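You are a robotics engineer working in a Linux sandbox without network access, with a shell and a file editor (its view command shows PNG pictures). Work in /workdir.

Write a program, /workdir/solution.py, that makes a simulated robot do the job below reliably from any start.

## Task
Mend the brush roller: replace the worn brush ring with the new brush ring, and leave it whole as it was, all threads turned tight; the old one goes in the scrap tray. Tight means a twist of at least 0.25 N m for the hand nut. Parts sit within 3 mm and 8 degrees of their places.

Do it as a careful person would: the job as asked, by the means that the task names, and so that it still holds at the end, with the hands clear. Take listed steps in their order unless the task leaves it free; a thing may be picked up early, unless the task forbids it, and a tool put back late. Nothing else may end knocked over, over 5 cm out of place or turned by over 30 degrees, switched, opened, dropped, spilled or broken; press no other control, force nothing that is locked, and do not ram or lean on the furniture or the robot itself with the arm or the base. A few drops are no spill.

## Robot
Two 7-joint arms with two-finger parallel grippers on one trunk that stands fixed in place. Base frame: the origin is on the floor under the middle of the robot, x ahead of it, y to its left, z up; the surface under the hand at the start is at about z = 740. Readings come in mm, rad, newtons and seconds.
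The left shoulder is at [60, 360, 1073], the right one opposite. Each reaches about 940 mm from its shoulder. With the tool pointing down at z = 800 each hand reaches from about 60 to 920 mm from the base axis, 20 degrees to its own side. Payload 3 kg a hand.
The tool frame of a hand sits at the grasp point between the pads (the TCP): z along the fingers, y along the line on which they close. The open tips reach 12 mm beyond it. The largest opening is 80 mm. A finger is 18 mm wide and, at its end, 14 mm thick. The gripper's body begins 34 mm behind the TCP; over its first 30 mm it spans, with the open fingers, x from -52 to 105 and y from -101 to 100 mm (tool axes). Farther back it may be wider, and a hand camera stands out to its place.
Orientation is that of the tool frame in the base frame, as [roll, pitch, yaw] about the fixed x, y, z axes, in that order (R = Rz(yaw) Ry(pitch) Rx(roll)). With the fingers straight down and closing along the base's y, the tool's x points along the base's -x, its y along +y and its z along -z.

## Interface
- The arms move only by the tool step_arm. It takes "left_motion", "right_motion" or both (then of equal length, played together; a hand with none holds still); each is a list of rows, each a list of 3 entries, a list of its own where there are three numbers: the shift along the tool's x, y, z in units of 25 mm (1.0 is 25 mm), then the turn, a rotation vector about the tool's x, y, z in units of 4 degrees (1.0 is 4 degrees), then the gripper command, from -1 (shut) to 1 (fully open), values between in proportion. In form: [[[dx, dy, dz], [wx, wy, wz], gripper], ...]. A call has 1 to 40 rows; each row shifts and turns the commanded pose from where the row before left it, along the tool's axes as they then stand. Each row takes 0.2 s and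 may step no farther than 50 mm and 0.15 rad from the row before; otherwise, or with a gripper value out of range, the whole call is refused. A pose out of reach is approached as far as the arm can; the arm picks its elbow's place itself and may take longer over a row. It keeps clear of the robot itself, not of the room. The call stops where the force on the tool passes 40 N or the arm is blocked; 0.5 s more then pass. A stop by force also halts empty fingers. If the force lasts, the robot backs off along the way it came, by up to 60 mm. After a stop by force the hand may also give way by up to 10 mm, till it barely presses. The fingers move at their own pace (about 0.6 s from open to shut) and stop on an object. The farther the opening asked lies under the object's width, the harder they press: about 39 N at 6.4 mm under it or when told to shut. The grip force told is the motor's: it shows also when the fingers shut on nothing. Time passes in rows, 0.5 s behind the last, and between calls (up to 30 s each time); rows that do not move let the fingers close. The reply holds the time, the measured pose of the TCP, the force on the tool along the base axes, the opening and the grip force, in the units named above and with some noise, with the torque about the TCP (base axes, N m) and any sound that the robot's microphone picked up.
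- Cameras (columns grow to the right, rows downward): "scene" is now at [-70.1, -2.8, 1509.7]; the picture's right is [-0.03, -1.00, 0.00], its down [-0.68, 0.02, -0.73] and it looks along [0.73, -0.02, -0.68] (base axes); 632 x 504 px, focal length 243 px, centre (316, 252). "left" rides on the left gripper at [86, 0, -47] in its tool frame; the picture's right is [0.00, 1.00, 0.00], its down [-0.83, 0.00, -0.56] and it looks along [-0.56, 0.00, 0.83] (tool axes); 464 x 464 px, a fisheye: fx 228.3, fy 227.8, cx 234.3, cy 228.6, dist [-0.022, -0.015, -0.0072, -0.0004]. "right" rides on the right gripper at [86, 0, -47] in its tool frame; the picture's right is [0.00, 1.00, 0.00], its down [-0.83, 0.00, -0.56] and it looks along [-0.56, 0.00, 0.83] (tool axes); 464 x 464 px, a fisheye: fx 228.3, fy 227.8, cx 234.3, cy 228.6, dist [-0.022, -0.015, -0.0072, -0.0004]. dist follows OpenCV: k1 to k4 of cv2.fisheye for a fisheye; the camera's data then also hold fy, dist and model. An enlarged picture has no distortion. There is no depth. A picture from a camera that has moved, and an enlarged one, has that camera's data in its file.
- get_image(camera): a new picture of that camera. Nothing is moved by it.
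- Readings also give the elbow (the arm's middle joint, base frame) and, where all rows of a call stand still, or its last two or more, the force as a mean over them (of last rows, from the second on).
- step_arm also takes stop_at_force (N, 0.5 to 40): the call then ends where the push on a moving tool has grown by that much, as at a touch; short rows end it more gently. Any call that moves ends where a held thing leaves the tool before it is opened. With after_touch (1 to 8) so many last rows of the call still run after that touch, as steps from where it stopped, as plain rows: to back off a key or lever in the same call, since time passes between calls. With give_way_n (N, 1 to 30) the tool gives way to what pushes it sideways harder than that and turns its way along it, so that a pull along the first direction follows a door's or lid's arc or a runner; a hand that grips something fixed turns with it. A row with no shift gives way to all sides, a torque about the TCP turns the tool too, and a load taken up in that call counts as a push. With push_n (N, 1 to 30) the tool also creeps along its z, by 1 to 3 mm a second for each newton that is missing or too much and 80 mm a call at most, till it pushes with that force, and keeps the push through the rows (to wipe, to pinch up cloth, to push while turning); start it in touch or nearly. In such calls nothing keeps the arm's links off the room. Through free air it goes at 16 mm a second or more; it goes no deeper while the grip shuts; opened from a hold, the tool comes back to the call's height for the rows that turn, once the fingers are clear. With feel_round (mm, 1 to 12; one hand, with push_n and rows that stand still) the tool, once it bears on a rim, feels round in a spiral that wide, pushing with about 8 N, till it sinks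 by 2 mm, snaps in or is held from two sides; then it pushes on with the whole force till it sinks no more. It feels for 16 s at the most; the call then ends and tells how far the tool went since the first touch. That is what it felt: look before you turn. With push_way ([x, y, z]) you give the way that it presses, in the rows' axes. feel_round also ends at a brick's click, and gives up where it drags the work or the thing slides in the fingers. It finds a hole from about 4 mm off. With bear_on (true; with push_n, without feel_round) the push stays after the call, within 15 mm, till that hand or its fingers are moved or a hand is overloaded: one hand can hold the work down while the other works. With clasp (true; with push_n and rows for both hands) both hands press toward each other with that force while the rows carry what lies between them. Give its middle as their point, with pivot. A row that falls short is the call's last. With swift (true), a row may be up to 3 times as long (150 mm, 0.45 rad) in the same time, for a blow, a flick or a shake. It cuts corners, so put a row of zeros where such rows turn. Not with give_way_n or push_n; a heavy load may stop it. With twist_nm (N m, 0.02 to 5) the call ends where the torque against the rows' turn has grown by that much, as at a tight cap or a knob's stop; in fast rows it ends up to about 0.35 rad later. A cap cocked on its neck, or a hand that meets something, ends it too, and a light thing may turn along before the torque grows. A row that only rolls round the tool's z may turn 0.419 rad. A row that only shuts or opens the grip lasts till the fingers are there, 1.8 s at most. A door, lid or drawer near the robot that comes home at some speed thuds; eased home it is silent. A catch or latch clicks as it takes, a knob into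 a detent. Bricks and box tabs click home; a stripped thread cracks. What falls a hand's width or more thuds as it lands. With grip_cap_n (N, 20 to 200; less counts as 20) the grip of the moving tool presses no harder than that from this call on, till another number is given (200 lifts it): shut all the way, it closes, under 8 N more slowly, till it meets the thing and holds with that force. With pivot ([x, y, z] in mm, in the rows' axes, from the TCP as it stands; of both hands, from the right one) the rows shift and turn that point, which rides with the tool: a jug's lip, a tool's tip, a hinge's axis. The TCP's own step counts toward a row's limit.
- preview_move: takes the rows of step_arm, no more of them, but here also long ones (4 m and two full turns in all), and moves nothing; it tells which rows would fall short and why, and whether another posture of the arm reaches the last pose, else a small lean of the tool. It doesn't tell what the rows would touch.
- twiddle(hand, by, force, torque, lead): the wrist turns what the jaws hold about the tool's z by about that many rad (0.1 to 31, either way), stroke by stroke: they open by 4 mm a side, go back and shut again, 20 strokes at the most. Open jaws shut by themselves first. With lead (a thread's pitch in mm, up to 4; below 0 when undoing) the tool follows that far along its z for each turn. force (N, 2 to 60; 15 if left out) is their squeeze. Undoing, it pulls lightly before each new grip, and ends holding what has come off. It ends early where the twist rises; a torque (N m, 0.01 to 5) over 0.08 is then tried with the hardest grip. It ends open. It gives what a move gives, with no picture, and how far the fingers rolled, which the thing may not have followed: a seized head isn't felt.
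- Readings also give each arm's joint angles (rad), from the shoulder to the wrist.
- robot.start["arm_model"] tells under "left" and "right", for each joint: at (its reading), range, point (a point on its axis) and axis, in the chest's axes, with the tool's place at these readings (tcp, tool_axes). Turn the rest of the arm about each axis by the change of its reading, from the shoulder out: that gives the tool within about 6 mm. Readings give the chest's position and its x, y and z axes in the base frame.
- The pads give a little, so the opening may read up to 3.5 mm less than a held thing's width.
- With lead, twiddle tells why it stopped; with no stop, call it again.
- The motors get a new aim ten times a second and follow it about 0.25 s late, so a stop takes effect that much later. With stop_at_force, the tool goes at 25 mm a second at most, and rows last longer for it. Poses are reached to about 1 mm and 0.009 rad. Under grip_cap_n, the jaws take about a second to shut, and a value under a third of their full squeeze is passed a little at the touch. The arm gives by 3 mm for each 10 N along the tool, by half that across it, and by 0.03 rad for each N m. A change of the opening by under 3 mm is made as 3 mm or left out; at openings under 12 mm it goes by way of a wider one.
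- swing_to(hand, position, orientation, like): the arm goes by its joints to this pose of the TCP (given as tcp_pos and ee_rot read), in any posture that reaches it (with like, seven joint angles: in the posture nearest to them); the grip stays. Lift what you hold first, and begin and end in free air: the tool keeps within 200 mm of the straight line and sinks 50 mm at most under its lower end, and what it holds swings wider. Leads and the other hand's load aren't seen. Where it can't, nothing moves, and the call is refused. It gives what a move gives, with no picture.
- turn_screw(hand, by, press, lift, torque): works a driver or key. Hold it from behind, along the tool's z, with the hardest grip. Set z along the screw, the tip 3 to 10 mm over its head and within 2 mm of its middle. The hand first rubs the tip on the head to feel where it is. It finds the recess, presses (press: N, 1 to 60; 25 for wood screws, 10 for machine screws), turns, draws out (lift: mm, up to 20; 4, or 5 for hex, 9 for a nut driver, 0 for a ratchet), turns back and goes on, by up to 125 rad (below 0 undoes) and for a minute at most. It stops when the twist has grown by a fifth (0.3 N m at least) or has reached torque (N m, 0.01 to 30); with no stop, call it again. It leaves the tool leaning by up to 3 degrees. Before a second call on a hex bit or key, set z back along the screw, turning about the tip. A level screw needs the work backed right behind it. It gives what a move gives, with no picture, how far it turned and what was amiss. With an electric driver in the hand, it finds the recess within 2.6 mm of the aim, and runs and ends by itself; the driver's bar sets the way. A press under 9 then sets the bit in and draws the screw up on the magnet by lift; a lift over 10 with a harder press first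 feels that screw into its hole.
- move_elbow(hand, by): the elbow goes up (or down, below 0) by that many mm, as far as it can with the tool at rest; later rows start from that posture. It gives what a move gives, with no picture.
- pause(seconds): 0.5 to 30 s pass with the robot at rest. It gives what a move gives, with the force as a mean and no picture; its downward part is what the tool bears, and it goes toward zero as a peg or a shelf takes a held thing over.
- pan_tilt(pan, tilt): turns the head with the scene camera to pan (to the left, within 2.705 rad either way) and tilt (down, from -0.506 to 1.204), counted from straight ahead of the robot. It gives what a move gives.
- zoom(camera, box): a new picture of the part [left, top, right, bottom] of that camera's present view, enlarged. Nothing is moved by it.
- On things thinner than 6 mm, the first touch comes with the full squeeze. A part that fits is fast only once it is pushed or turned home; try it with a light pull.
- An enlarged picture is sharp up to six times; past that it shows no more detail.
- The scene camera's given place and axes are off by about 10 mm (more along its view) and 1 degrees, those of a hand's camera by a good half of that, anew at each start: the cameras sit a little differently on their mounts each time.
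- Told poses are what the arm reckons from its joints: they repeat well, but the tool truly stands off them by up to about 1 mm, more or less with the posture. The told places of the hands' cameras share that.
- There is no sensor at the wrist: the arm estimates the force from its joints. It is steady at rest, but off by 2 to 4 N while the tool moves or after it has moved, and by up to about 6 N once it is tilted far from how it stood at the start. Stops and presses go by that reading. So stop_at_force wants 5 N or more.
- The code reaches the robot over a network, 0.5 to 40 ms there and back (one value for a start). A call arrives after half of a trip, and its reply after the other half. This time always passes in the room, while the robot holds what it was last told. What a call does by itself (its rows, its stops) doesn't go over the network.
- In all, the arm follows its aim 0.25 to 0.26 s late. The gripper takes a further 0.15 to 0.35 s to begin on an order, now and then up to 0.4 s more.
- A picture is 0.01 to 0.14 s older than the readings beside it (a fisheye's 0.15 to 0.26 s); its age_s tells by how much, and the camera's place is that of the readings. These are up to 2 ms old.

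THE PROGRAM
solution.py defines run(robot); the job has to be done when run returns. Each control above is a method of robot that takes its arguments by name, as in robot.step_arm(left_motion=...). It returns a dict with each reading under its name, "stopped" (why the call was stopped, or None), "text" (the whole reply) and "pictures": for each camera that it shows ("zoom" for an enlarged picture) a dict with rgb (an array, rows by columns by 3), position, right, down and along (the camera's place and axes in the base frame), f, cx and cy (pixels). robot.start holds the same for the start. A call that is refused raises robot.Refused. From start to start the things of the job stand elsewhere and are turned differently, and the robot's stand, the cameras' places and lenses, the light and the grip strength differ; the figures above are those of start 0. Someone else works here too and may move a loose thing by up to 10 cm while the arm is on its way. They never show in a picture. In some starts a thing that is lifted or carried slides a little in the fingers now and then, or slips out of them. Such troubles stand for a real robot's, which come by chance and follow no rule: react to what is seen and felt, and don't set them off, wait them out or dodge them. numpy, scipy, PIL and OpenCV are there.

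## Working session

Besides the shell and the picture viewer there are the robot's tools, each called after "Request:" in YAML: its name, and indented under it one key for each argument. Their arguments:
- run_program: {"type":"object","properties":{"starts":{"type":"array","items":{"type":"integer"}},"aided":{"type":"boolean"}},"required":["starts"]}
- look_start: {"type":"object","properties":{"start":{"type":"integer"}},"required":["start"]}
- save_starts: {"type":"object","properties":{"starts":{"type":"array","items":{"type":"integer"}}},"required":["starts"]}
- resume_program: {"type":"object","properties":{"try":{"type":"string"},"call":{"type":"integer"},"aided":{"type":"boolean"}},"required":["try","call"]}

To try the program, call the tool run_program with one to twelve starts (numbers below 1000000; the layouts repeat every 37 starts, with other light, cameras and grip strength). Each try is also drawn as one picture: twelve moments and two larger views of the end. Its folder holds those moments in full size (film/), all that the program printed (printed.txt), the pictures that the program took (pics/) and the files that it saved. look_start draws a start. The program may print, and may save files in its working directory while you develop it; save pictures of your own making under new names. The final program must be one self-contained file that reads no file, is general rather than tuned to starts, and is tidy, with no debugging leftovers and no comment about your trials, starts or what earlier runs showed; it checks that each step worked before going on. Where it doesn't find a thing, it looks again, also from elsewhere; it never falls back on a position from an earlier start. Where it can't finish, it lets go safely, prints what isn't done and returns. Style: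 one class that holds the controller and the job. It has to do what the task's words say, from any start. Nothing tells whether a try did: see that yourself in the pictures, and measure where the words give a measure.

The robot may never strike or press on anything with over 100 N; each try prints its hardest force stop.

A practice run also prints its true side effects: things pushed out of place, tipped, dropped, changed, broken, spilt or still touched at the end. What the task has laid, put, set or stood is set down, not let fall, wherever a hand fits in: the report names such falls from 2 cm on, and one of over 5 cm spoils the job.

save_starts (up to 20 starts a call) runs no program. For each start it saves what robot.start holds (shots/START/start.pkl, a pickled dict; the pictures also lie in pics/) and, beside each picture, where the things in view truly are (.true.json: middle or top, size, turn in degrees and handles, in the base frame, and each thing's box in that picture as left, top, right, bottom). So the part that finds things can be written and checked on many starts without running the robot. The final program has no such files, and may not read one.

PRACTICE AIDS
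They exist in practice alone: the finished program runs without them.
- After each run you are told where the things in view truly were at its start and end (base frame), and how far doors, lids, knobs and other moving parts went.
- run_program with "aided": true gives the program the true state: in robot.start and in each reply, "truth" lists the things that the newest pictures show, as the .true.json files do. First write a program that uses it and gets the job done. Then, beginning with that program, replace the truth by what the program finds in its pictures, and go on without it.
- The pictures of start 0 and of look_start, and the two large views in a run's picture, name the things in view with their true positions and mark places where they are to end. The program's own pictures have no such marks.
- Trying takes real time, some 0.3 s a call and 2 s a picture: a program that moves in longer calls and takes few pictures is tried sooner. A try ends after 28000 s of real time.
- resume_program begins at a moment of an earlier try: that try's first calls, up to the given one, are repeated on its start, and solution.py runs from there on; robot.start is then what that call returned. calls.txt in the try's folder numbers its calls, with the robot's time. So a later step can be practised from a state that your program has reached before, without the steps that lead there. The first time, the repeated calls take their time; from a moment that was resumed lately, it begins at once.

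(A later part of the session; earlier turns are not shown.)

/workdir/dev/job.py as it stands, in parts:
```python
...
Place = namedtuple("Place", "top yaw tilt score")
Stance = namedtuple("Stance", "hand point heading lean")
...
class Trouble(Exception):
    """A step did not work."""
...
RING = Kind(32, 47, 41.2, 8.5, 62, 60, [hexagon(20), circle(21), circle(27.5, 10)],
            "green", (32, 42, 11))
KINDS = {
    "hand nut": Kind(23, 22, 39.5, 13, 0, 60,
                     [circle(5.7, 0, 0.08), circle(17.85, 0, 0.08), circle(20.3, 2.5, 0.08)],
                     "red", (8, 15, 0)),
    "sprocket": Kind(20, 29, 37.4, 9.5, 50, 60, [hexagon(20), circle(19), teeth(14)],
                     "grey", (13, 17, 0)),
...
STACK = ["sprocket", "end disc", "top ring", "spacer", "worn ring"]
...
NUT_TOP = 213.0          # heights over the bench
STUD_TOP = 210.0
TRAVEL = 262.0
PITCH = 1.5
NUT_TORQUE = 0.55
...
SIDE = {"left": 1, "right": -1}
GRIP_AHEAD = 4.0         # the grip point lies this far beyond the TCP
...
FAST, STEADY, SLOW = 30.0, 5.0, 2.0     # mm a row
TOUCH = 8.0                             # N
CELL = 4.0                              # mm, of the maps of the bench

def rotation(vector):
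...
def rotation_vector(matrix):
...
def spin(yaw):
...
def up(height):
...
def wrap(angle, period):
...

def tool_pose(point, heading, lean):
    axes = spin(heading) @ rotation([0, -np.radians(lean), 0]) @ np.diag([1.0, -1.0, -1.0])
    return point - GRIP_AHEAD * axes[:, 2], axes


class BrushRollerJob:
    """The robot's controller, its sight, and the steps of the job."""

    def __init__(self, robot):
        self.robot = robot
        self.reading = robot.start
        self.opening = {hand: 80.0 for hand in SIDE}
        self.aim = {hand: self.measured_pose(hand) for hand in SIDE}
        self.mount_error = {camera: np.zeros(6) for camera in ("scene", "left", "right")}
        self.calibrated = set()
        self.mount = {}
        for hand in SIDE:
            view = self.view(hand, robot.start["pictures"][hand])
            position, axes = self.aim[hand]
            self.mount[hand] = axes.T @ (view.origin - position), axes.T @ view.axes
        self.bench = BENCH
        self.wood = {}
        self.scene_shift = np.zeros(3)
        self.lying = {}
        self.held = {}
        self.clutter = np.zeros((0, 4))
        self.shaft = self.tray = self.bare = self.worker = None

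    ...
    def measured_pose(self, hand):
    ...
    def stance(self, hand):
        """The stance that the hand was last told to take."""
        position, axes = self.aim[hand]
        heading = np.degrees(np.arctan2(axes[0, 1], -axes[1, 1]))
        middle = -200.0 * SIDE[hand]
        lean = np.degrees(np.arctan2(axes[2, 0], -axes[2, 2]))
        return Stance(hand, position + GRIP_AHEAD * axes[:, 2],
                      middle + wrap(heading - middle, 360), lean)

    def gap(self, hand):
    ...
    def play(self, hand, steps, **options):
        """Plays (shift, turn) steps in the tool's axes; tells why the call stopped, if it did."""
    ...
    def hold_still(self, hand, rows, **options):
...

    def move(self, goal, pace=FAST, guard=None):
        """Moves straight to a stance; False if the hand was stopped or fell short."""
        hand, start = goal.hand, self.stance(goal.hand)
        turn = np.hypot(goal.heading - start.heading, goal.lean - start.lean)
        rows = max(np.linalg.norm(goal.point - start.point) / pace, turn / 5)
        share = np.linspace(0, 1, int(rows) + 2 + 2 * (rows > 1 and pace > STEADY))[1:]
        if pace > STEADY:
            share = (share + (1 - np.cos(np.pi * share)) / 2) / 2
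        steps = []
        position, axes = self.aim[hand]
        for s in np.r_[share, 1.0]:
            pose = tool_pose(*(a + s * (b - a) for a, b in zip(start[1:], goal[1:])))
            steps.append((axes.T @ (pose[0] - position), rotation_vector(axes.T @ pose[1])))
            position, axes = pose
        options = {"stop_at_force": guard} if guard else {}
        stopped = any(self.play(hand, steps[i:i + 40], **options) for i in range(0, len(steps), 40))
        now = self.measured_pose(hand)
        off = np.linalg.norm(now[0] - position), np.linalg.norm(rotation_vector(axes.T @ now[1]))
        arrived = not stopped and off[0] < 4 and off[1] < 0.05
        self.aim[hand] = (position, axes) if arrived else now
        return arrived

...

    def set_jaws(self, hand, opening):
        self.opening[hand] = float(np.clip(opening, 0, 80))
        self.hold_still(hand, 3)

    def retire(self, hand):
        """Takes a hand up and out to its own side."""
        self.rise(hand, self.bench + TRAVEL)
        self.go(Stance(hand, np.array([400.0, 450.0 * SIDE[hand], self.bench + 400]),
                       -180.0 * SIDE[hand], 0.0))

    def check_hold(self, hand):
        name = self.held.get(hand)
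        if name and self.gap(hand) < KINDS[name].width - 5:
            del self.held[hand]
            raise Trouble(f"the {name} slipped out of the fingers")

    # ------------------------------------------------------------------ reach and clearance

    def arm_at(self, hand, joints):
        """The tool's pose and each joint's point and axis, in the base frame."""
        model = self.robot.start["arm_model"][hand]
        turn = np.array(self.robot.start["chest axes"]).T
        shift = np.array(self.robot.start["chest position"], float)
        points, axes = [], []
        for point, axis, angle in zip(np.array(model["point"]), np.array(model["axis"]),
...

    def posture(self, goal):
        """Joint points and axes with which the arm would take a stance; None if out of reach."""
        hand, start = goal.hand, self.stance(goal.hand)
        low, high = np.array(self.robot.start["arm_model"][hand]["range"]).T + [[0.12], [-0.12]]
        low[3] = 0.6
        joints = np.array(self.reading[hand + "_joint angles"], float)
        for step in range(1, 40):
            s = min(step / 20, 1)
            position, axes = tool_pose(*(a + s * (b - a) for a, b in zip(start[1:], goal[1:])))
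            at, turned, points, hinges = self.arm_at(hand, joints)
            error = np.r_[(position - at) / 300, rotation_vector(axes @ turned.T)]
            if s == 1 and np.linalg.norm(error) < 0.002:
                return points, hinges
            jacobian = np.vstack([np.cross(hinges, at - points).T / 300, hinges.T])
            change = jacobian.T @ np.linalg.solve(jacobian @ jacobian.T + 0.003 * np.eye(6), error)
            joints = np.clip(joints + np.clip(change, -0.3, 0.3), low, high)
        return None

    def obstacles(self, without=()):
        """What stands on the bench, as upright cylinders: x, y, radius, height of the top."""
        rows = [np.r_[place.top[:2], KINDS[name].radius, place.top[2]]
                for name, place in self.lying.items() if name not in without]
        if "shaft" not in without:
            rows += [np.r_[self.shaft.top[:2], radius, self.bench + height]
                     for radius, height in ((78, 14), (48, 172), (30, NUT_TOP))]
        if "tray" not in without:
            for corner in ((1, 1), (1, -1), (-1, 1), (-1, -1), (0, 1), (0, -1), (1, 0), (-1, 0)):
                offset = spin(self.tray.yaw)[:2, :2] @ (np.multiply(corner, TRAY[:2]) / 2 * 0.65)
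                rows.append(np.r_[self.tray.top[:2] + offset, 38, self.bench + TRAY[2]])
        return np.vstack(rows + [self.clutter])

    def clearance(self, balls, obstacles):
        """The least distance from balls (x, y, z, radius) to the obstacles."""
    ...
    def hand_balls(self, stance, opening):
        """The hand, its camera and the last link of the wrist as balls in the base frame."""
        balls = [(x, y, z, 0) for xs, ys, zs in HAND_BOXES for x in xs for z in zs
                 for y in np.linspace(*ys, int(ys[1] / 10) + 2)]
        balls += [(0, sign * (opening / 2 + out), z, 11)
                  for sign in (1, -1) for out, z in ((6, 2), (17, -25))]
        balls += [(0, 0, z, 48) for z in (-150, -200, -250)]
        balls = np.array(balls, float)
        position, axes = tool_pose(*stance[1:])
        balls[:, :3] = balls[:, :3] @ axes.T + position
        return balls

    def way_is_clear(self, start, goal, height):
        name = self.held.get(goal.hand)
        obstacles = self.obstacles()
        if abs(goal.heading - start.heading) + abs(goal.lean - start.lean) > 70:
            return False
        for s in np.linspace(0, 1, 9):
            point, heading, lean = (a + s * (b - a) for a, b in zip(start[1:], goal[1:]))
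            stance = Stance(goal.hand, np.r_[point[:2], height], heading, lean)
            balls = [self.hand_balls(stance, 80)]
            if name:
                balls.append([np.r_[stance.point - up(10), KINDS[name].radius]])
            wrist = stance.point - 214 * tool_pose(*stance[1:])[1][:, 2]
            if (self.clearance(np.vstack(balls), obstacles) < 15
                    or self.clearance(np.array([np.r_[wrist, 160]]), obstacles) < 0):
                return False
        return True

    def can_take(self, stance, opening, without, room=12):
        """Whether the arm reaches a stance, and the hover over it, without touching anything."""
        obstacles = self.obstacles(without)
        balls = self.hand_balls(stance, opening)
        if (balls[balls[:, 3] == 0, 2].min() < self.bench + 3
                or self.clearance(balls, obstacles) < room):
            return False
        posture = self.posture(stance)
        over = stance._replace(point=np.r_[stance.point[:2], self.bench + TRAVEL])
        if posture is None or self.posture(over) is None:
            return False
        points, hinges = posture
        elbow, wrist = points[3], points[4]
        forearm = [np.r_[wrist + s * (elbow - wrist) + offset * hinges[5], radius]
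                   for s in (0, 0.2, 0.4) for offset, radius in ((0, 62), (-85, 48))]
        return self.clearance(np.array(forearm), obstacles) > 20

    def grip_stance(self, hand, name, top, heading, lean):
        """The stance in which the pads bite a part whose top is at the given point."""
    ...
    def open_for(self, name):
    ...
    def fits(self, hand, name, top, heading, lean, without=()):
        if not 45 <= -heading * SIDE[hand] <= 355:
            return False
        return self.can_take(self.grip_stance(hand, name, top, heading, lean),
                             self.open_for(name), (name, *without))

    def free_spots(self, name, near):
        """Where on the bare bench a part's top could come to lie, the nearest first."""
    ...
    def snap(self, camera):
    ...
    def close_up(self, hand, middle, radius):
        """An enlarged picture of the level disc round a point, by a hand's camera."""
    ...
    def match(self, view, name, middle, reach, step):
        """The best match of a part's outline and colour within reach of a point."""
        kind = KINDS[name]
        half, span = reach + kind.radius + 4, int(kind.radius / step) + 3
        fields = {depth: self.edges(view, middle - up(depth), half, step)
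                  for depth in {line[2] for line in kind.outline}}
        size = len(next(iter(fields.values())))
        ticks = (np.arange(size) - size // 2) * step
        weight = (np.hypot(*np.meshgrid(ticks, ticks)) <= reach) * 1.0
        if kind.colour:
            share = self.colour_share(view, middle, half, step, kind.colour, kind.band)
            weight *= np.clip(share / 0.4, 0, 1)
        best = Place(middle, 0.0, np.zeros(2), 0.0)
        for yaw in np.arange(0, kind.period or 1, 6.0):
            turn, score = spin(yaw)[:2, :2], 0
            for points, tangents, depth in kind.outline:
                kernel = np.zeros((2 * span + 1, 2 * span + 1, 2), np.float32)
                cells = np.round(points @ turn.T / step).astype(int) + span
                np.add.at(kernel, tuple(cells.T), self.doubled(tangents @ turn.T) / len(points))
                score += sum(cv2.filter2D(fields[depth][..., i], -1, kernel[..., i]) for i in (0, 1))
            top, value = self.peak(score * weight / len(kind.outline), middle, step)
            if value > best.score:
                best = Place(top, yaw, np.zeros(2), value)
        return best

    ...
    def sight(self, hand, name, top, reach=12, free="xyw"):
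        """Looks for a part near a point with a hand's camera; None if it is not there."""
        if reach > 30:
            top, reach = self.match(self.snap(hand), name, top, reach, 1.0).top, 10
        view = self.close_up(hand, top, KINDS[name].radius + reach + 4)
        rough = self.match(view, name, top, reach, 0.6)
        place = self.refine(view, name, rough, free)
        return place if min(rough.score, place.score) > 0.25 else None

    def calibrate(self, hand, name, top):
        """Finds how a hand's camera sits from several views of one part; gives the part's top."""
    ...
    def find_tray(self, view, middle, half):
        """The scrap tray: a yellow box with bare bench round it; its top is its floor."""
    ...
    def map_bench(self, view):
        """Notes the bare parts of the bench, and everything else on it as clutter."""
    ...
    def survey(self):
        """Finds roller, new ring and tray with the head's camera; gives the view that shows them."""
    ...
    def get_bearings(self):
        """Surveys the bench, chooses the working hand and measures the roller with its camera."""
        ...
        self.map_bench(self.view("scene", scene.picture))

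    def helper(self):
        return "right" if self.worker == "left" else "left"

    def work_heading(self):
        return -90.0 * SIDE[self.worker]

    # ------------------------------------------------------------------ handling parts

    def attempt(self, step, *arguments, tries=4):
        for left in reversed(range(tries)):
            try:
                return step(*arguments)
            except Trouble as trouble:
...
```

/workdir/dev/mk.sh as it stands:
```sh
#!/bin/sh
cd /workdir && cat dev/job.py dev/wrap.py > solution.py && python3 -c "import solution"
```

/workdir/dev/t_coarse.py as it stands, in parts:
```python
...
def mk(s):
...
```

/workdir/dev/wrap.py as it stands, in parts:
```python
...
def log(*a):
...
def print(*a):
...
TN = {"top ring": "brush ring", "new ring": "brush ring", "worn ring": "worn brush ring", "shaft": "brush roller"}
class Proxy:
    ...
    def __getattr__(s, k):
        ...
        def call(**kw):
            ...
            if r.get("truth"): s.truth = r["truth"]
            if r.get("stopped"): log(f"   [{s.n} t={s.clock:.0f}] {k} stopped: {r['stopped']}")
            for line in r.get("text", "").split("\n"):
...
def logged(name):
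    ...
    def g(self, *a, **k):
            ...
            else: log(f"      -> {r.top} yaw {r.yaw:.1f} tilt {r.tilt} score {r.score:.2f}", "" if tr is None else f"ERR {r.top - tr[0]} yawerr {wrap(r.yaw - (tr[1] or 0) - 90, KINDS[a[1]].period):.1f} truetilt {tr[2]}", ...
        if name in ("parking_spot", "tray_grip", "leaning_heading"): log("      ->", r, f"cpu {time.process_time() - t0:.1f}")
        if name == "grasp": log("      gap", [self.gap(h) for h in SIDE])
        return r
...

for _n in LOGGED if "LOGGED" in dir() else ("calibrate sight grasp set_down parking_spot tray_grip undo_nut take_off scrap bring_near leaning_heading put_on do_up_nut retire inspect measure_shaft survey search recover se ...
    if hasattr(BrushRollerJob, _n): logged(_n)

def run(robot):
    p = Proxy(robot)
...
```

Request:
run_program:
  starts: [20]
  aided: true

```text
start 20: the program ran to its end; ended at 132 s after 49 calls; force stops 0; side effects: none; picture: runs/016_start20/film.png
truly, at the start (base frame, mm): brush ring middle [797.0, 90.0, 790.0], turned -90.0 degrees; brush ring middle [820.0, 215.0, 756.0], turned 124.0 degrees; brush ring middle [797.0, 90.0, 878.0], turned -90.0 degrees; end disc middle [797.0, 90.0, 902.0], turned -90.0 degrees; sprocket middle [797.0, 90.0, 920.0], turned -90.0 degrees; hand nut middle [797.0, 90.0, 941.0], turned -90.0 degrees; worn brush ring middle [797.0, 90.0, 834.0], turned -90.0 degrees; scrap tray top [775.0, -215.0, 744.0], turned -84.0 degrees
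truly, at the end (base frame, mm): brush ring middle [797.0, 90.0, 790.0], turned -90.0 degrees; spacer middle [797.0, 90.0, 812.0], turned -90.0 degrees; brush ring middle [820.0, 215.0, 756.0], turned 124.0 degrees; brush ring middle [797.0, 90.0, 878.0], turned -90.0 degrees; end disc middle [797.0, 90.0, 902.0], turned -90.0 degrees; sprocket middle [797.0, 90.0, 920.0], turned -90.0 degrees; hand nut middle [797.0, 90.0, 941.0], turned -90.0 degrees; worn brush ring middle [797.0, 90.0, 834.0], turned -90.0 degrees; scrap tray top [775.0, -215.0, 744.0], turned -84.0 degrees
.0, 756.0], 'size': [94.0, 94.0, 32.0], 'yaw': 124.0, 'tilt': 0, 'foot_top_z': [740.0, 772.0]}, {'name': 'brush ring', 'centre': [797.0, 90.0, 878.0], 'size': [94.0, 94.0, 32.0], 'yaw': -90.0, 'tilt': 0, 'foot_top_z': [862.0, 894.0]}, {'name': 'end disc', 'centre': [797.0, 90.0, 902.0], 'size': [84.0, 84.0, 16.0], 'yaw': -90.0, 'tilt': 0, 'foot_top_z': [894.0, 910.0]}, {'name': 'sprocket', 'centre': [797.0, 90.0, 920.0], 'size': [56.0, 56.0, 20.0], 'yaw': -90.0, 'tilt': 0, 'foot_top_z': [910.0, 930.0]}, {'name': 'hand nut', 'centre': [797.0, 90.0, 941.0], 'size': [41.0, 41.0, 23.0], 'yaw': -90.0, 'tilt': 0, 'foot_top_z': [930.0, 953.0]}, {'name': 'worn brush ring', 'centre': [797.0, 90.0, 834.0], 'size': [94.0, 94.0, 32.0], 'yaw': -90.0, 'tilt': 0, 'foot_top_z': [818.0, 850.0]}, {'name': 'scrap tray', 'top': [775.0, -215.0, 744.0], 'size': [154.0, 144.0], 'yaw': -84.0}], 'pictures': {}} every row is in reach
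{'stopped': None, 'left hand would fall short': 'row 11, 12 (row 11: the arm is stretched; short by 7.0 mm and 0.035 rad; no clear posture reaches the last pose from here; it does with the tool turned by [0.087, -0.506, -0.14] rad about the base axes)', 'truth': [{'name': 'brush ring', 'centre': [797.0, 90.0, 790.0], 'size': [94.0, 94.0, 32.0], 'yaw': -90.0, 'tilt': 0, 'foot_top_z': [774.0, 806.0]}, {'name': 'brush ring', 'centre': [820.0, 215.0, 756.0], 'size': [94.0, 94.0, 32.0], 'yaw': 124.0, 'tilt': 0, 'foot_top_z': [740.0, 772.0]}, {'name': 'brush ring', 'centre': [797.0, 90.0, 878.0], 'size': [94.0, 94.0, 32.0], 'yaw': -90.0, 'tilt': 0, 'foot_top_z': [862.0, 894.0]}, {'name': 'end disc', 'centre': [797.0, 90.0, 902.0], 'size': [84.0, 84.0, 16.0], 'yaw': -90.0, 'tilt': 0, 'foot_top_z': [894.0, 910.0]}, {'name': 'sprocket', 'centre': [797.0, 90.0, 920.0], 'size': [56.0, 56.0, 20.0], 'yaw': -90.0, 'tilt': 0, 'foot_top_z': [910.0, 930.0]}, {'name': 'hand nut', 'centre': [797.0, 90.0, 941.0], 'size': [41.0, 41.0, 23.0], 'yaw': -90.0, 'tilt': 0, 'foot_top_z': [930.0, 953.0]}, {'name': 'worn brush ring', 'centre': [797.0, 90.0, 834.0], 'size': [94.0, 94.0, 32.0], 'yaw': -90.0, 'tilt': 0, 'foot_top_z': [818.0, 850.0]}, {'name': 'scrap tray', 'top': [775.0, -215.0, 744.0], 'size': [154.0, 144.0], 'yaw': -84.0}], 'pictures': {}} left hand would fall short: row 11, 12 (row 11: the arm is stretched; short by 7.0 mm and 0.035 rad; no clear posture reaches the last pose from here; it does with the tool turned by [0.087, -0.506, -0.14] rad about the base axes)
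```

```bash
cd /workdir && cat runs/016_start20/log.txt | sed "s/Stance(hand='left', point=array//" | cut -c1-480
```

```text
310 20 1013 IK True PREV every row is in reach | moved True None [ 0.28  0.82  0.25  1.04 -0.55  1.26 -1.66] ([ 797.,   90., 1013.]), heading=np.float64(-310.0), lean=np.float64(20.0))
260 15 993 IK False PREV left hand would fall short: row 11, 12 (row 11: the arm is stretched; short by 7.0 mm and 0.035 rad; no clear posture reaches the last pose from here; it does w | moved False None [ 0.35  1.08  0.15  0.5  -0.3   1.72 -0.83] ([ 772.9 ,  102.37, 1009.01]), heading=np.float64(-251.34622088950266), lean=np.float64(13.292637107264435))
240 35 1043 IK False PREV left hand would fall short: row 8, 9, 10, 11, 12 (row 8: the arm is stretched; short by 15.0 mm and 0.07 rad; no clear posture reaches the last pose from here) | moved False None [ 0.32  1.01  0.15  0.48 -0.23  2.01 -0.26] ([ 718.73,  133.25, 1058.57]), heading=np.float64(-216.11805009387444), lean=np.float64(21.142146025312236))
200 0 988 IK True PREV every row is in reach | moved True None [ 0.26  0.95  0.2   0.79 -0.16  1.41  0.05] ([ 797.,   90., 1002.]), heading=np.float64(-200.0), lean=np.float64(0.0))
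180 0 950 IK True PREV every row is in reach | moved True None [ 0.28  0.96  0.16  0.77 -0.13  1.42  0.39] ([ 797.,   90., 1002.]), heading=np.float64(-180.0), lean=np.float64(0.0))
180 0 1002 IK True PREV every row is in reach | moved True None [ 0.28  0.95  0.15  0.78 -0.13  1.42  0.39] ([ 797.,   90., 1002.]), heading=np.float64(-180.0), lean=np.float64(0.0))
200 -15 1063 IK True PREV every row is in reach | moved True None [ 0.21  0.65  0.21  1.23 -0.15  1.02  0.07] ([ 797.,   90., 1063.]), heading=np.float64(-200.0), lean=np.float64(-14.999999999999998))
150 20 1023 IK False PREV left hand would fall short: row 10, 11, 12 (row 10: the arm is stretched; short by 9.0 mm and 0.017 rad; no clear posture reaches the last pose from here; it do | moved False None [0.23 1.05 0.19 0.49 0.02 1.81 0.76] ([ 756.81,  112.97, 1033.75]), heading=np.float64(-156.04109908796468), lean=np.float64(15.69906251558614))
130 45 1063 IK False PREV left hand would fall short: row 8, 9, 10, 11, 12 (row 8: the arm is stretched; short by 7.0 mm and 0.035 rad; no clear posture reaches the last pose from here) | moved False None [0.16 1.06 0.2  0.41 0.21 2.02 0.91] ([ 724.67,  129.9 , 1068.19]), heading=np.float64(-148.09350493157586), lean=np.float64(28.59074934991151))
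110 35 993 IK True PREV every row is in reach | moved True None [0.1  1.05 0.26 0.68 0.39 1.5  1.42] ([ 797.,   90., 1002.]), heading=np.float64(-110.0), lean=np.float64(35.0))
90 55 1008 IK True PREV every row is in reach | moved True None [-0.04  0.79  0.31  1.26  0.84  1.1   1.34] ([ 797.,   90., 1008.]), heading=np.float64(-90.0), lean=np.float64(55.0))
90 62 850 IK True PREV every row is in reach | moved True None [-0.07  0.82  0.33  1.26  0.95  1.12  1.26] ([ 797.,   90., 1002.]), heading=np.float64(-90.0), lean=np.float64(62.0))
90 62 1002 IK True PREV every row is in reach | moved True None [-0.06  0.82  0.33  1.27  0.96  1.12  1.25] ([ 797.,   90., 1002.]), heading=np.float64(-90.0), lean=np.float64(62.0))
75 62 1083 IK True PREV every row is in reach | moved True None [-0.05  0.59  0.33  1.47  1.09  0.88  1.37] ([ 797.,   90., 1083.]), heading=np.float64(-75.0), lean=np.float64(62.0))
120 0 950 IK True PREV every row is in reach | moved True None [ 0.3   0.94  0.11  0.79 -0.08  1.42  1.43] ([ 797.,   90., 1002.]), heading=np.float64(-120.0), lean=np.float64(0.0))
240 0 950 IK True PREV every row is in reach | moved True None [ 0.21  0.95  0.3   0.8  -0.25  1.41 -0.62] ([ 797.,   90., 1002.]), heading=np.float64(-240.0), lean=np.float64(0.0))
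```

```bash
cd /workdir && head -c 600 runs/016_start20/printed.txt; echo; cat runs/015_start4/log.txt | cut -c1-200; cat > /tmp/t.py <<'EOF'
import sys; sys.path.insert(0,'dev')
from t_coarse import *
for s in (2,4):
    j,st=mk(s); v=j.survey(); j.map_bench(v); j.worker='right'
    print(len(j.bare[j.bare[:,2]>52]), len(j.clutter), j.shaft.top)
    sp=list(j.free_spots('hand nut', j.shaft.top-[150,0,0])); print(len(sp), sp[:3])
    print([j.fits('right','hand nut',p,180,0) for p in sp[:10]])
    print(j.posture(j.grip_stance('right','hand nut',sp[0],180,0)))
EOF
python3 /tmp/t.py
```

```text
[[-2.86 -1.73 -2.86  0.1  -2.86 -0.58 -3.65]
 [ 2.86  1.73  2.86  3.04  2.86  3.12  2.08]]
[[-2.86 -1.73 -2.86  0.1  -2.86 -0.58 -3.65]
 [ 2.86  1.73  2.86  3.04  2.86  3.12  2.08]]
{'stopped': None, 'every row is in reach': '', 'truth': [{'name': 'brush ring', 'centre': [797.0, 90.0, 790.0], 'size': [94.0, 94.0, 32.0], 'yaw': -90.0, 'tilt': 0, 'foot_top_z': [774.0, 806.0]}, {'name': 'brush ring', 'centre': [820.0, 215.0, 756.0], 'size': [94.0, 94.0, 32.0], 'yaw': 124.0, 'tilt': 0, 'foot_top_z': [740.0, 772.0]}, {'name': 'brush ring', 'centre': [797.0, 90.0, 878.0], 'size': [94.0, 94.0, 32.0],
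[0 t=0] survey
[1 t=0] retire left
[2 t=4] calibrate right hand nut [684.  -4. 953.]
      -> [696.2  -9.1 953.1] mount [-2.   0.7  0.1 -0.2  0.2 -0.6] true (array([697. , -10. , 952.5]), -90.0, 0)
[29 t=42] undo_nut
[32 t=54] sight right hand nut [696.2  -9.1 953.1]
      -> [695.7  -9.  953.1] yaw 1.3 tilt [0. 0.] score 0.42 ERR [-1.3  1.   0.6] yawerr 1.3 truetilt 0 cpu 0.2
   [37 t=239] twiddle stopped: it has come off its thread and is still held
[39 t=242] parking_spot hand nut 0
      parking_spot TROUBLE there is no room to lay the hand nut
      undo_nut TROUBLE there is no room to lay the hand nut
PRINT not done: there is no room to lay the hand nut
PRINT END 39 calls, clock 242.3 cpu 12
1234 3878 [656. -32. 953.]
870 [array([496., -32., 763.]), array([516., -32., 763.]), array([516., -12., 763.])]
[np.True_, np.True_, np.True_, np.True_, np.True_, np.True_, np.True_, np.True_, np.True_, np.True_]
(array([[  60.1, -360.2, 1073.1],
       [  60.1, -360.2, 1073.1],
       [ 214.7, -283.3, 1337.8],
       [ 270.1, -241.2, 1293.2],
       [ 435.2,  -95.7,  968. ],
       [ 435.2,  -95.7,  968. ],
       [ 496. ,  -32.1,  861. ]]), array([[ 0. ,  0. ,  1. ],
       [-0.4,  0.9,  0. ],
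       [ 0.5,  0.2,  0.8],
       [-0.6,  0.8,  0.1],
       [ 0.3,  0.3, -0.9],
       [-0.7,  0.7, -0. ],
       [ 0. ,  0. , -1. ]]))
1137 3896 [680.   0. 953.]
868 [array([540.,   0., 763.]), array([520.,   0., 763.]), array([540.,  20., 763.])]
[np.True_, np.True_, np.True_, np.True_, np.True_, np.True_, np.True_, np.True_, np.True_, np.True_]
(array([[  60.1, -360. , 1073. ],
       [  60.1, -360. , 1073. ],
       [ 241.2, -276.5, 1318.1],
       [ 291.4, -235.4, 1267. ],
       [ 480. ,  -64.4,  968. ],
       [ 480. ,  -64.4,  968. ],
       [ 539.9,    0. ,  861. ]]), array([[ 0. ,  0. ,  1. ],
       [-0.4,  0.9,  0. ],
       [ 0.6,  0.3,  0.8],
       [-0.6,  0.8,  0.1],
       [ 0.3,  0.4, -0.9],
       [-0.7,  0.7, -0. ],
       [ 0. ,  0. , -1. ]]))
```

```bash
cd /workdir && cp dev/job.py dev/job_v1.py && python3 - <<'EOF'
s=open('dev/job.py').read()
def rep(a,b,n=1):
    global s
    assert s.count(a)>=1,a
    s=s.replace(a,b)
def cut(a,b,new):
    """replace from the start of a up to the start of b"""
    global s
    i=s.index(a); k=s.index(b,i)
    s=s[:i]+new+s[k:]

rep('''class BrushRollerJob:''','''def raised(stance, by):
    return stance._replace(point=stance.point + up(by))


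def at_height(stance, height):
    return stance._replace(point=np.r_[stance.point[:2], height])


def between(start, goal, share, bow=0.0):
    """A stance on the way between two others; a bow bends that way toward the robot."""
    point, heading, lean = (a + share * (b - a) for a, b in zip(start[1:], goal[1:]))
    point[:2] *= 1 - bow * np.sin(np.pi * share)
    return Stance(goal.hand, point, heading, lean)


class BrushRollerJob:''')
rep('''def tool_pose(point, heading, lean):
    axes = spin(heading) @ rotation([0, -np.radians(lean), 0]) @ np.diag([1.0, -1.0, -1.0])
    return point - GRIP_AHEAD * axes[:, 2], axes''','''def tool_pose(stance):
    axes = spin(stance.heading) @ rotation([0, -np.radians(stance.lean), 0]) @ np.diag([1.0, -1, -1])
    return stance.point - GRIP_AHEAD * axes[:, 2], axes''')
rep('''        middle = -200.0 * SIDE[hand]
''','''        middle = (np.degrees(self.reading[hand + "_joint angles"][6]) - 200) * SIDE[hand]
''')
cut('    def move(self, goal','    def set_jaws','''    def move(self, goal, pace=FAST, guard=None, bow=0.0):
        """Moves to a stance; False if the hand was stopped or fell short."""
        hand, start = goal.hand, self.stance(goal.hand)
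        length = np.linalg.norm(goal.point - start.point) + bow * np.pi * np.linalg.norm(goal.point[:2])
        rows = max(length / pace, np.hypot(goal.heading - start.heading, goal.lean - start.lean) / 5)
        shares = np.linspace(0, 1, int(rows) + 2 + 2 * (rows > 1 and pace > STEADY))[1:]
        if pace > STEADY:
            shares = (shares + (1 - np.cos(np.pi * shares)) / 2) / 2
        steps = []
        position, axes = self.aim[hand]
        for share in np.r_[shares, 1.0]:
            pose = tool_pose(between(start, goal, share, bow))
            steps.append((axes.T @ (pose[0] - position), rotation_vector(axes.T @ pose[1])))
            position, axes = pose
        options = {"stop_at_force": guard} if guard else {}
        stopped = any(self.play(hand, steps[i:i + 40], **options) for i in range(0, len(steps), 40))
        now = self.measured_pose(hand)
        miss = max(np.linalg.norm(now[0] - position),
                   80 * np.linalg.norm(rotation_vector(axes.T @ now[1])))
        self.aim[hand] = now if stopped or miss > 1 else (position, axes)
        self.check_hold(hand)
        return not stopped and miss < 4

    def go(self, goal, pace=FAST, guard=None, bow=0.0):
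        """A move that has to arrive."""
        if not (self.move(goal, pace, guard, bow) or self.move(goal, STEADY, guard or 12)):
            raise Trouble(f"the {goal.hand} hand could not get to {goal.point.round()}")

    def rise(self, hand, height, pace=FAST, guard=None):
        now = self.stance(hand)
        if now.point[2] < height - 2:
            self.go(at_height(now, height), pace, guard)

    def travel(self, goal):
        """Goes up, across and down to a stance, no higher than what stands on the way asks for."""
        start, ceiling = self.stance(goal.hand), self.bench + TRAVEL
        height = max(start.point[2], goal.point[2])
        while height < ceiling and not self.way_is_clear(start, goal, height):
            height = min(height + 40, ceiling)
        self.rise(goal.hand, min(height, ceiling))
        across = at_height(goal, max(min(height, ceiling), goal.point[2]))
        bow = next((bow for bow in (0, 0.1, 0.2) if self.posture(across, bow, True)), 0.3)
        self.go(across, bow=bow)
        if across.point[2] > goal.point[2]:
            self.go(goal)

''')
cut('    def retire(self','    # ------------------------------------------------------------------ reach','''    def retire(self, hand):
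        """Takes a hand up and out to its own side."""
        rest = Stance(hand, np.array([400.0, 450 * SIDE[hand], self.bench + 400]), -180.0 * SIDE[hand], 0.0)
        if np.linalg.norm(self.stance(hand).point - rest.point) > 20:
            self.rise(hand, self.bench + TRAVEL)
            self.go(rest, bow=0.1)

    def check_hold(self, hand):
        name = self.held.get(hand)
        if name and self.gap(hand) < KINDS[name].width - 5:
            self.lost[self.held.pop(hand)] = self.stance(hand).point
            raise Trouble(f"the {name} slipped out of the fingers")

''')
cut('    def posture(self','    def obstacles','''    def posture(self, goal, bow=0.0, all_the_way=False):
        """Joint points and axes with which the arm would take a stance; None if out of reach."""
        hand, start = goal.hand, self.stance(goal.hand)
        joints = np.array(self.reading[hand + "_joint angles"], float)
        low, high = np.array(self.robot.start["arm_model"][hand]["range"]).T + [[0.12], [-0.12]]
        low[3] = 0.6
        for share in np.linspace(0, 1, 13)[1:]:
            position, axes = tool_pose(between(start, goal, share, bow))
            for _ in range(20 if share == 1 else 6):
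                at, turned, points, hinges = self.arm_at(hand, joints)
                error = np.r_[(position - at) / 300, rotation_vector(axes @ turned.T)]
                if np.linalg.norm(error) < (0.002 if share == 1 else 0.01):
                    break
                jacobian = np.vstack([np.cross(hinges, at - points).T / 300, hinges.T])
                change = jacobian.T @ np.linalg.solve(jacobian @ jacobian.T + 0.003 * np.eye(6), error)
                joints = np.clip(joints + np.clip(change, -0.3, 0.3), low, high)
            else:
                if all_the_way or share == 1:
                    return None
        return points, hinges

''')
rep("position, axes = tool_pose(*stance[1:])","position, axes = tool_pose(stance)")
cut('        for s in np.linspace(0, 1, 9):','    def can_take','''        for share in np.linspace(0, 1, 9):
            stance = at_height(between(start, goal, share), height)
            balls = [self.hand_balls(stance, 80)]
            if name:
                balls.append([np.r_[stance.point - up(10), KINDS[name].radius]])
            wrist = stance.point - 214 * tool_pose(stance)[1][:, 2]
            if (self.clearance(np.vstack(balls), obstacles) < 15
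                    or self.clearance(np.array([np.r_[wrist, 160]]), obstacles) < 0):
                return False
        return self.posture(at_height(goal, height), all_the_way=True) is not None

''')
rep('''        over = stance._replace(point=np.r_[stance.point[:2], self.bench + TRAVEL])
        if posture is None or self.posture(over) is None:''','''        if posture is None or self.posture(at_height(stance, self.bench + TRAVEL)) is None:''')
rep('''        if not 45 <= -heading * SIDE[hand] <= 355:
            return False
''','')
rep('''        self.held = {}
''','''        self.held = {}
        self.lost = {}
''')
rep("self.shaft = self.tray = self.bare = self.worker = None","self.shaft = self.nut_axis = self.tray = self.bare = self.worker = None")
cut('    # ------------------------------------------------------------------ handling parts','def run(robot):','''    # ------------------------------------------------------------------ finding parts

    def use(self, hand):
        """Clears the other hand out of the way."""
        self.retire("right" if hand == "left" else "left")

    def seat(self, name):
        """Where a part's top is in the whole roller."""
        names = ["hand nut"] + STACK
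        above = names[:names.index("worn ring" if name == "new ring" else name)]
        return np.r_[self.shaft.top[:2], self.bench + NUT_TOP - sum(KINDS[n].height for n in above)]

    def over_shaft(self, name, height=TRAVEL):
        lean = KINDS[name].lean
        heading = self.work_heading() if lean else -180.0 * SIDE[self.worker]
        return Stance(self.worker, np.r_[self.shaft.top[:2], self.bench + height], heading, lean)

    def find_on_shaft(self, name):
        """Looks for a part on the shaft, at its seat or caught higher up; None if it is not there."""
        hand, kind, seat = self.worker, KINDS[name], self.seat(name)
        self.use(hand)
        self.travel(self.over_shaft(name))
        best = None
        for height in np.arange(seat[2], self.bench + STUD_TOP + kind.height, 9):
            place = self.sight(hand, name, np.r_[seat[:2], height], 6, "xyzw")
            if place and place.score > (best.score if best else 0.35):
                best = place
                if height == seat[2] and abs(place.top[2] - height) < 4:
                    break
        return best

    def search(self, name, near):
        """Looks for a part on the bench from one place after another, ever farther from a point."""
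        offsets = [(x, y) for x in range(-360, 361, 180) for y in range(-540, 541, 180)]
        for offset in sorted(offsets, key=np.linalg.norm):
            top = np.r_[near[:2] + offset, self.bench + KINDS[name].height]
            if np.linalg.norm(self.bare[self.bare[:, 2] > 0, :2] - top[:2], axis=1).min() > 100:
                continue
            for hand, heading in [(hand, -heading * SIDE[hand]) for heading in (130, 90, 200, 330)
                                  for hand in (self.worker, self.helper())]:
                stance = Stance(hand, np.r_[top[:2], self.bench + TRAVEL], heading, 35.0)
                if self.can_take(stance, 80, ()):
                    self.use(hand)
                    self.travel(stance)
                    place = self.sight(hand, name, top, 150)
                    if place:
                        self.lying[name] = place
                        return
                    break
        raise Trouble(f"the {name} is nowhere to be seen")

    def recover(self):
        """Finds again what has slipped or gone astray."""
        for name, near in list(self.lost.items()):
            for hand in set(SIDE) - set(self.held):
                self.rise(hand, min(self.stance(hand).point[2] + 40, self.bench + TRAVEL), STEADY, 15)
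                self.set_jaws(hand, self.open_for(name))
            self.lying.pop(name, None)
            if np.linalg.norm(near[:2] - self.shaft.top[:2]) > 90 or not self.find_on_shaft(name):
                self.search(name, near)
            del self.lost[name]

    def attempt(self, step, *arguments, tries=8):
        """Repeats a step until it works; each step can be begun from wherever its part is."""
        for left in reversed(range(tries)):
            try:
                self.recover()
                return step(*arguments)
            except Trouble as trouble:
                if not left:
                    raise
                print("trying again:", trouble)

    def inspect(self, name, hand, heading, lean):
        """Hovers over where a loose part should lie and finds it there."""
        top = self.lying[name].top
        self.use(hand)
        if hand not in self.calibrated:
            top = np.r_[self.calibrate(hand, name, top)[:2], top[2]]
        self.travel(Stance(hand, top + up(75), heading, lean))
        place = self.sight(hand, name, top) or self.sight(hand, name, top, 40)
        if place is None:
            self.lost[name] = top
            raise Trouble(f"the {name} is not where it lay")
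        self.lying[name] = place
        return place

    # ------------------------------------------------------------------ handling parts

    def downward_grips(self, name, top, hands=SIDE, without=()):
        """The ways to take a part from above, the plainest first."""
        for lean in (0, 20, 35, -20):
            for hand in sorted(hands, key=lambda h: -SIDE[h] * top[1]):
                for heading in sorted(HEADINGS, key=lambda h: abs(h - (180 if lean <= 0 else 130))):
                    if self.fits(hand, name, top, -heading * SIDE[hand], lean, without):
                        yield hand, -heading * SIDE[hand], lean

    def grasp(self, name, place, hand, heading, lean):
        """Comes down on a part and shuts the jaws on it."""
        goal = self.grip_stance(hand, name, place.top, heading, lean)
        if self.opening[hand] != self.open_for(name):
            self.set_jaws(hand, self.open_for(name))
        self.travel(raised(goal, 60))
        self.move(goal, STEADY, TOUCH)
        if self.stance(hand).point[2] > goal.point[2] + 2.5:
            self.rise(hand, goal.point[2] + 60)
            raise Trouble(f"the hand met something above the {name}")
        self.set_jaws(hand, 0)
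        if abs(self.gap(hand) - KINDS[name].width) > 3:
            self.set_jaws(hand, self.open_for(name))
            self.rise(hand, goal.point[2] + 60)
            raise Trouble(f"the jaws missed the {name}")
        self.held[hand] = name
        self.lying.pop(name, None)

    def release(self, hand):
        self.set_jaws(hand, self.open_for(self.held.pop(hand)))

    def set_down(self, name, top, hand, heading, lean):
        """Carries the held part until its top is at the given point, and lets go of it."""
        goal = self.grip_stance(hand, name, top, heading, lean)
        self.travel(raised(goal, 50))
        if self.move(raised(goal, 10), STEADY, TOUCH):
            self.move(raised(goal, -3), SLOW, TOUCH)
        if self.stance(hand).point[2] > goal.point[2] + 11:
            self.rise(hand, goal.point[2] + 75)
            self.clutter = np.vstack([self.clutter, np.r_[top[:2], 50, self.bench + 35]])
            raise Trouble(f"something is in the way where the {name} was to go")
        self.release(hand)
        self.lying[name] = Place(top, 0.0, np.zeros(2), 0.0)
        self.rise(hand, goal.point[2] + 75)
        self.inspect(name, hand, heading, lean)

    def parking_spot(self, name, hands=()):
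        """A spot near the roller where the working hand, and these from above, can take a part."""
        heading, lean = self.over_shaft(name)[2:]
        for spot in self.free_spots(name, self.shaft.top - [150, 0, 0]):
            if (self.fits(self.worker, name, spot, heading, lean)
                    and all(self.fits(hand, name, spot, -180.0 * SIDE[hand], 0) for hand in hands)):
                return spot, self.worker, heading, lean
        raise Trouble(f"there is no room to lay the {name}")

    def park(self, name):
        hands = [self.tray_grip()[0]] if name == "worn ring" else ()
        self.set_down(name, *self.parking_spot(name, hands))

    def twiddle(self, **options):
        hand = self.worker
        self.reading = self.robot.twiddle(hand=hand, force=30, **options)
        self.aim[hand] = self.measured_pose(hand)
        self.opening[hand] = 0.0 if self.reading[hand + "_finger_force"] > 5 else self.gap(hand)
        return self.reading["stopped"] or ""

    # ------------------------------------------------------------------ steps of the job

    def unscrew(self, place):
        hand, name = self.worker, "hand nut"
        heading = self.over_shaft(name).heading + wrap(place.yaw, 60)
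        self.set_jaws(hand, self.open_for(name))
        self.go(self.grip_stance(hand, name, place.top, heading, 0), STEADY, TOUCH)
        if not any("come off" in self.twiddle(by=-31, lead=-PITCH) for _ in range(4)):
            self.rise(hand, self.bench + TRAVEL)
            raise Trouble("the hand nut does not come off")
        self.held[hand] = name
        self.set_jaws(hand, 0)

    def take_off(self, name):
        """Takes the topmost part off the shaft and lays it on the bench."""
        hand, kind = self.worker, KINDS[name]
        if name in self.lying:
            return
        if hand not in self.held:
            place = self.find_on_shaft(name)
            if place is None:
                self.lost[name] = self.shaft.top
                raise Trouble(f"the {name} is not seen on the roller")
            if abs(place.top[2] - self.seat(name)[2]) < 4:
                place = self.sight(hand, name, self.seat(name)) or place
            if name == "hand nut":
                self.nut_axis = place.top[:2] if self.nut_axis is None else self.nut_axis
                self.unscrew(place)
            else:
                self.grasp(name, place, hand, self.work_heading(), kind.lean)
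        self.rise(hand, self.bench + STUD_TOP + kind.height + 3, STEADY, 20)
        self.rise(hand, self.bench + TRAVEL)
        self.park(name)

    def measure_shaft(self):
        self.use(self.worker)
        self.travel(self.over_shaft("shaft", STUD_TOP + 25))
        place = self.sight(self.worker, "shaft", self.shaft.top, 5)
        if place is None:
            raise Trouble("the shaft's tip is not seen")
        self.shaft = place

    def tray_grip(self, hands=SIDE):
        for grip in self.downward_grips("worn ring", self.tray.top + up(RING.height), hands, ["tray"]):
            return grip
        raise Trouble("no hand reaches the scrap tray")

    def scrap(self):
        name = "worn ring"
        if not self.held:
            self.tray = self.find_tray(self.snap("scene"), self.tray.top, 260) or self.tray
            hand, heading, lean = self.tray_grip()
            top = self.lying[name].top
            headings = [h for h in HEADINGS if self.fits(hand, name, top, -h * SIDE[hand], lean)]
            if not headings:
                raise Trouble("the worn ring cannot be taken from above")
            first = -SIDE[hand] * min(headings, key=lambda h: abs(h + heading * SIDE[hand]))
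            self.grasp(name, self.inspect(name, hand, first, lean), hand, first, lean)
        hand, heading, lean = self.tray_grip(self.held)
        self.travel(Stance(hand, self.tray.top + up(150), heading, lean))
        self.tray = self.find_tray(self.snap(hand), self.tray.top, 260) or self.tray
        self.set_down(name, self.tray.top + up(RING.height), *self.tray_grip([hand]))

    def bring_near(self, name):
        """Moves a part to where the working hand can take it as the roller needs it."""
        for hand, heading, lean in self.downward_grips(name, self.lying[name].top):
            place = self.inspect(name, hand, heading, lean)
            spot = self.parking_spot(name, [hand])[0]
            turn = wrap(self.shaft.yaw - place.yaw, KINDS[name].period)
            ends = sorted((heading + turn + 60 * k for k in range(-4, 5)), key=lambda h: abs(h - heading))
            end = next((h for h in ends if self.fits(hand, name, spot, h, lean)), None)
            if end is not None and self.fits(hand, name, place.top, heading, lean):
                self.grasp(name, place, hand, heading, lean)
                return self.set_down(name, spot, hand, end, lean)
        raise Trouble(f"the {name} is out of reach")

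    def grip_heading(self, name):
        """A heading for taking a loose part so that it will fit the shaft; None if there is none."""
        kind, place = KINDS[name], self.lying[name]
        first = self.over_shaft(name).heading + wrap(place.yaw - self.shaft.yaw, kind.period)
        for turn in (0, 60, -60, 120) if kind.period else (0, 20, -20, 45, 70):
            heading = first - turn * SIDE[self.worker]
            if self.fits(self.worker, name, place.top, heading, kind.lean):
                return heading
        return None

    def take_up(self, name):
        """Takes a loose part in the grip with which it goes on the shaft."""
        hand, lean = self.worker, KINDS[name].lean
        for _ in range(4):
            heading = self.grip_heading(name)
            if heading is None:
                self.bring_near(name)
                continue
            place = self.inspect(name, hand, heading, lean)
            heading = self.grip_heading(name)
            if heading is not None:
                return self.grasp(name, place, hand, heading, lean)
        raise Trouble(f"the {name} cannot be taken up")

    def line_up(self, name):
        """Brings the held part over the shaft's tip; gives the stance in which it will be seated."""
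        hand, kind = self.worker, KINDS[name]
        self.travel(self.over_shaft(name))
        now = self.stance(hand)
        bite = self.grip_stance(hand, name, np.zeros(3), now.heading, now.lean).point
        place = self.sight(hand, name, now.point - bite, 10, "xyzwt" if kind.lean else "xyw")
        if place is None or np.linalg.norm(place.tilt) > 4:
            self.park(name)
            raise Trouble(f"the {name} has shifted in the fingers")
        position, axes = self.measured_pose(hand)
        offset = position + GRIP_AHEAD * axes[:, 2] - place.top
        turn = wrap(self.shaft.yaw - place.yaw, kind.period)
        seat = self.seat(name) if kind.lean else np.r_[self.nut_axis, self.seat(name)[2]]
        goal = now._replace(point=seat + spin(turn) @ offset, heading=now.heading + turn)
        self.go(at_height(goal, self.bench + STUD_TOP + kind.height + 8))
        return goal

    def slide_on(self, name, goal):
        """Lowers the held part down the shaft and lets go of it on its seat."""
        hand, kind = self.worker, KINDS[name]
        entered = max(self.bench + STUD_TOP - 36 + kind.height, goal.point[2] + 5)
        if self.move(at_height(goal, entered), SLOW, TOUCH) and self.move(raised(goal, 5), STEADY, TOUCH):
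            self.move(raised(goal, -3), SLOW, TOUCH)
        if self.stance(hand).point[2] > goal.point[2] + 5:
            self.rise(hand, self.bench + STUD_TOP + kind.height + 3, STEADY, 20)
            raise Trouble(f"the {name} does not go down the shaft")
        self.release(hand)

    def screw_on(self, goal):
        """Sets the held nut on the stud and turns it until it is tight."""
        hand = self.worker
        self.move(raised(goal, 5), SLOW, 6)
        if self.stance(hand).point[2] > goal.point[2] + 12:
            self.hold_still(hand, 3, push_n=8, feel_round=4)
            self.aim[hand] = self.measured_pose(hand)
            self.check_hold(hand)
        if self.stance(hand).point[2] > goal.point[2] + 12:
            raise Trouble("the hand nut does not find the stud")
        del self.held[hand]
        if not any("torque" in self.twiddle(by=31, lead=PITCH, torque=NUT_TORQUE) for _ in range(4)):
            raise Trouble("the hand nut does not get tight")

    def put_on(self, name):
        """Takes a loose part and fits it in its place on the roller."""
        if name not in self.lying and not self.held:
            place = self.find_on_shaft(name)
            if name != "hand nut" and place and abs(place.top[2] - self.seat(name)[2]) < 4:
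                return
            self.take_off(name)
        if not self.held:
            self.take_up(name)
        goal = self.line_up(name)
        if name == "hand nut":
            self.screw_on(goal)
        else:
            self.slide_on(name, goal)
        place = self.find_on_shaft(name)
        if place is None or abs(place.top[2] - self.seat(name)[2]) > 4:
            raise Trouble(f"the {name} is not seen in its place")

    def mend(self):
        self.get_bearings()
        for name in ["hand nut"] + STACK:
            self.attempt(self.take_off, name)
        self.attempt(self.measure_shaft)
        self.attempt(self.scrap)
        for name in ["new ring"] + STACK[-2::-1] + ["hand nut"]:
            self.attempt(self.put_on, name)

    def run(self):
        try:
            self.mend()
        except (Trouble, self.robot.Refused) as trouble:
            print("not done:", trouble)
            return
        for hand in SIDE:
            self.retire(hand)


''')
rep('''CELL = 4.0 ''','''HEADINGS = range(90, 391, 15)
CELL = 4.0 ''')
rep('''        if reach > 30:
            top, reach = self.match(self.snap(hand), name, top, reach, 1.0).top, 10
''','''        if reach > 30:
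            view = self.close_up(hand, top, KINDS[name].radius + reach)
            top, reach = self.match(view, name, top, reach, 1.0).top, 10
''')
rep('''        if kind.colour:
            share''','''        for other, place in self.lying.items():
            if other != name and abs(place.top[2] - middle[2]) < 40:
                offset = place.top - middle
                weight *= np.hypot(*np.meshgrid(ticks - offset[0], ticks - offset[1], indexing="ij")) > 30
        if kind.colour:
            share''')
open('dev/job.py','w').write(s)
w=open('dev/wrap.py').read()
w=w.replace('undo_nut take_off scrap bring_near leaning_heading put_on do_up_nut retire inspect measure_shaft survey search recover seated lower_on regrip','take_off scrap bring_near grip_heading put_on inspect measure_shaft survey search find_on_shaft unscrew screw_on slide_on line_up').replace('"leaning_heading"','"grip_heading"')
w=w.replace('''            if r.get("stopped"):''','''            if "left the tool" in (r.get("stopped") or ""): log("   SLIP at", r["left_tcp_pos"], r["right_tcp_pos"], r["left_finger_gap"], r["right_finger_gap"])
            if r.get("stopped"):''')
w=w.replace('''        if name == "grasp":''','''        if name in ("search", "find_on_shaft"): log("      truth:", [(t["name"], t.get("centre"), t.get("tilt")) for t in self.robot.truth or [] if t["name"] == TN.get(a[0], a[0])])
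        if name == "grasp":''')
open('dev/wrap.py','w').write(w)
EOF
grep -n "tool_pose(\*" dev/job.py; dev/mk.sh
```

```text
(no output)
```

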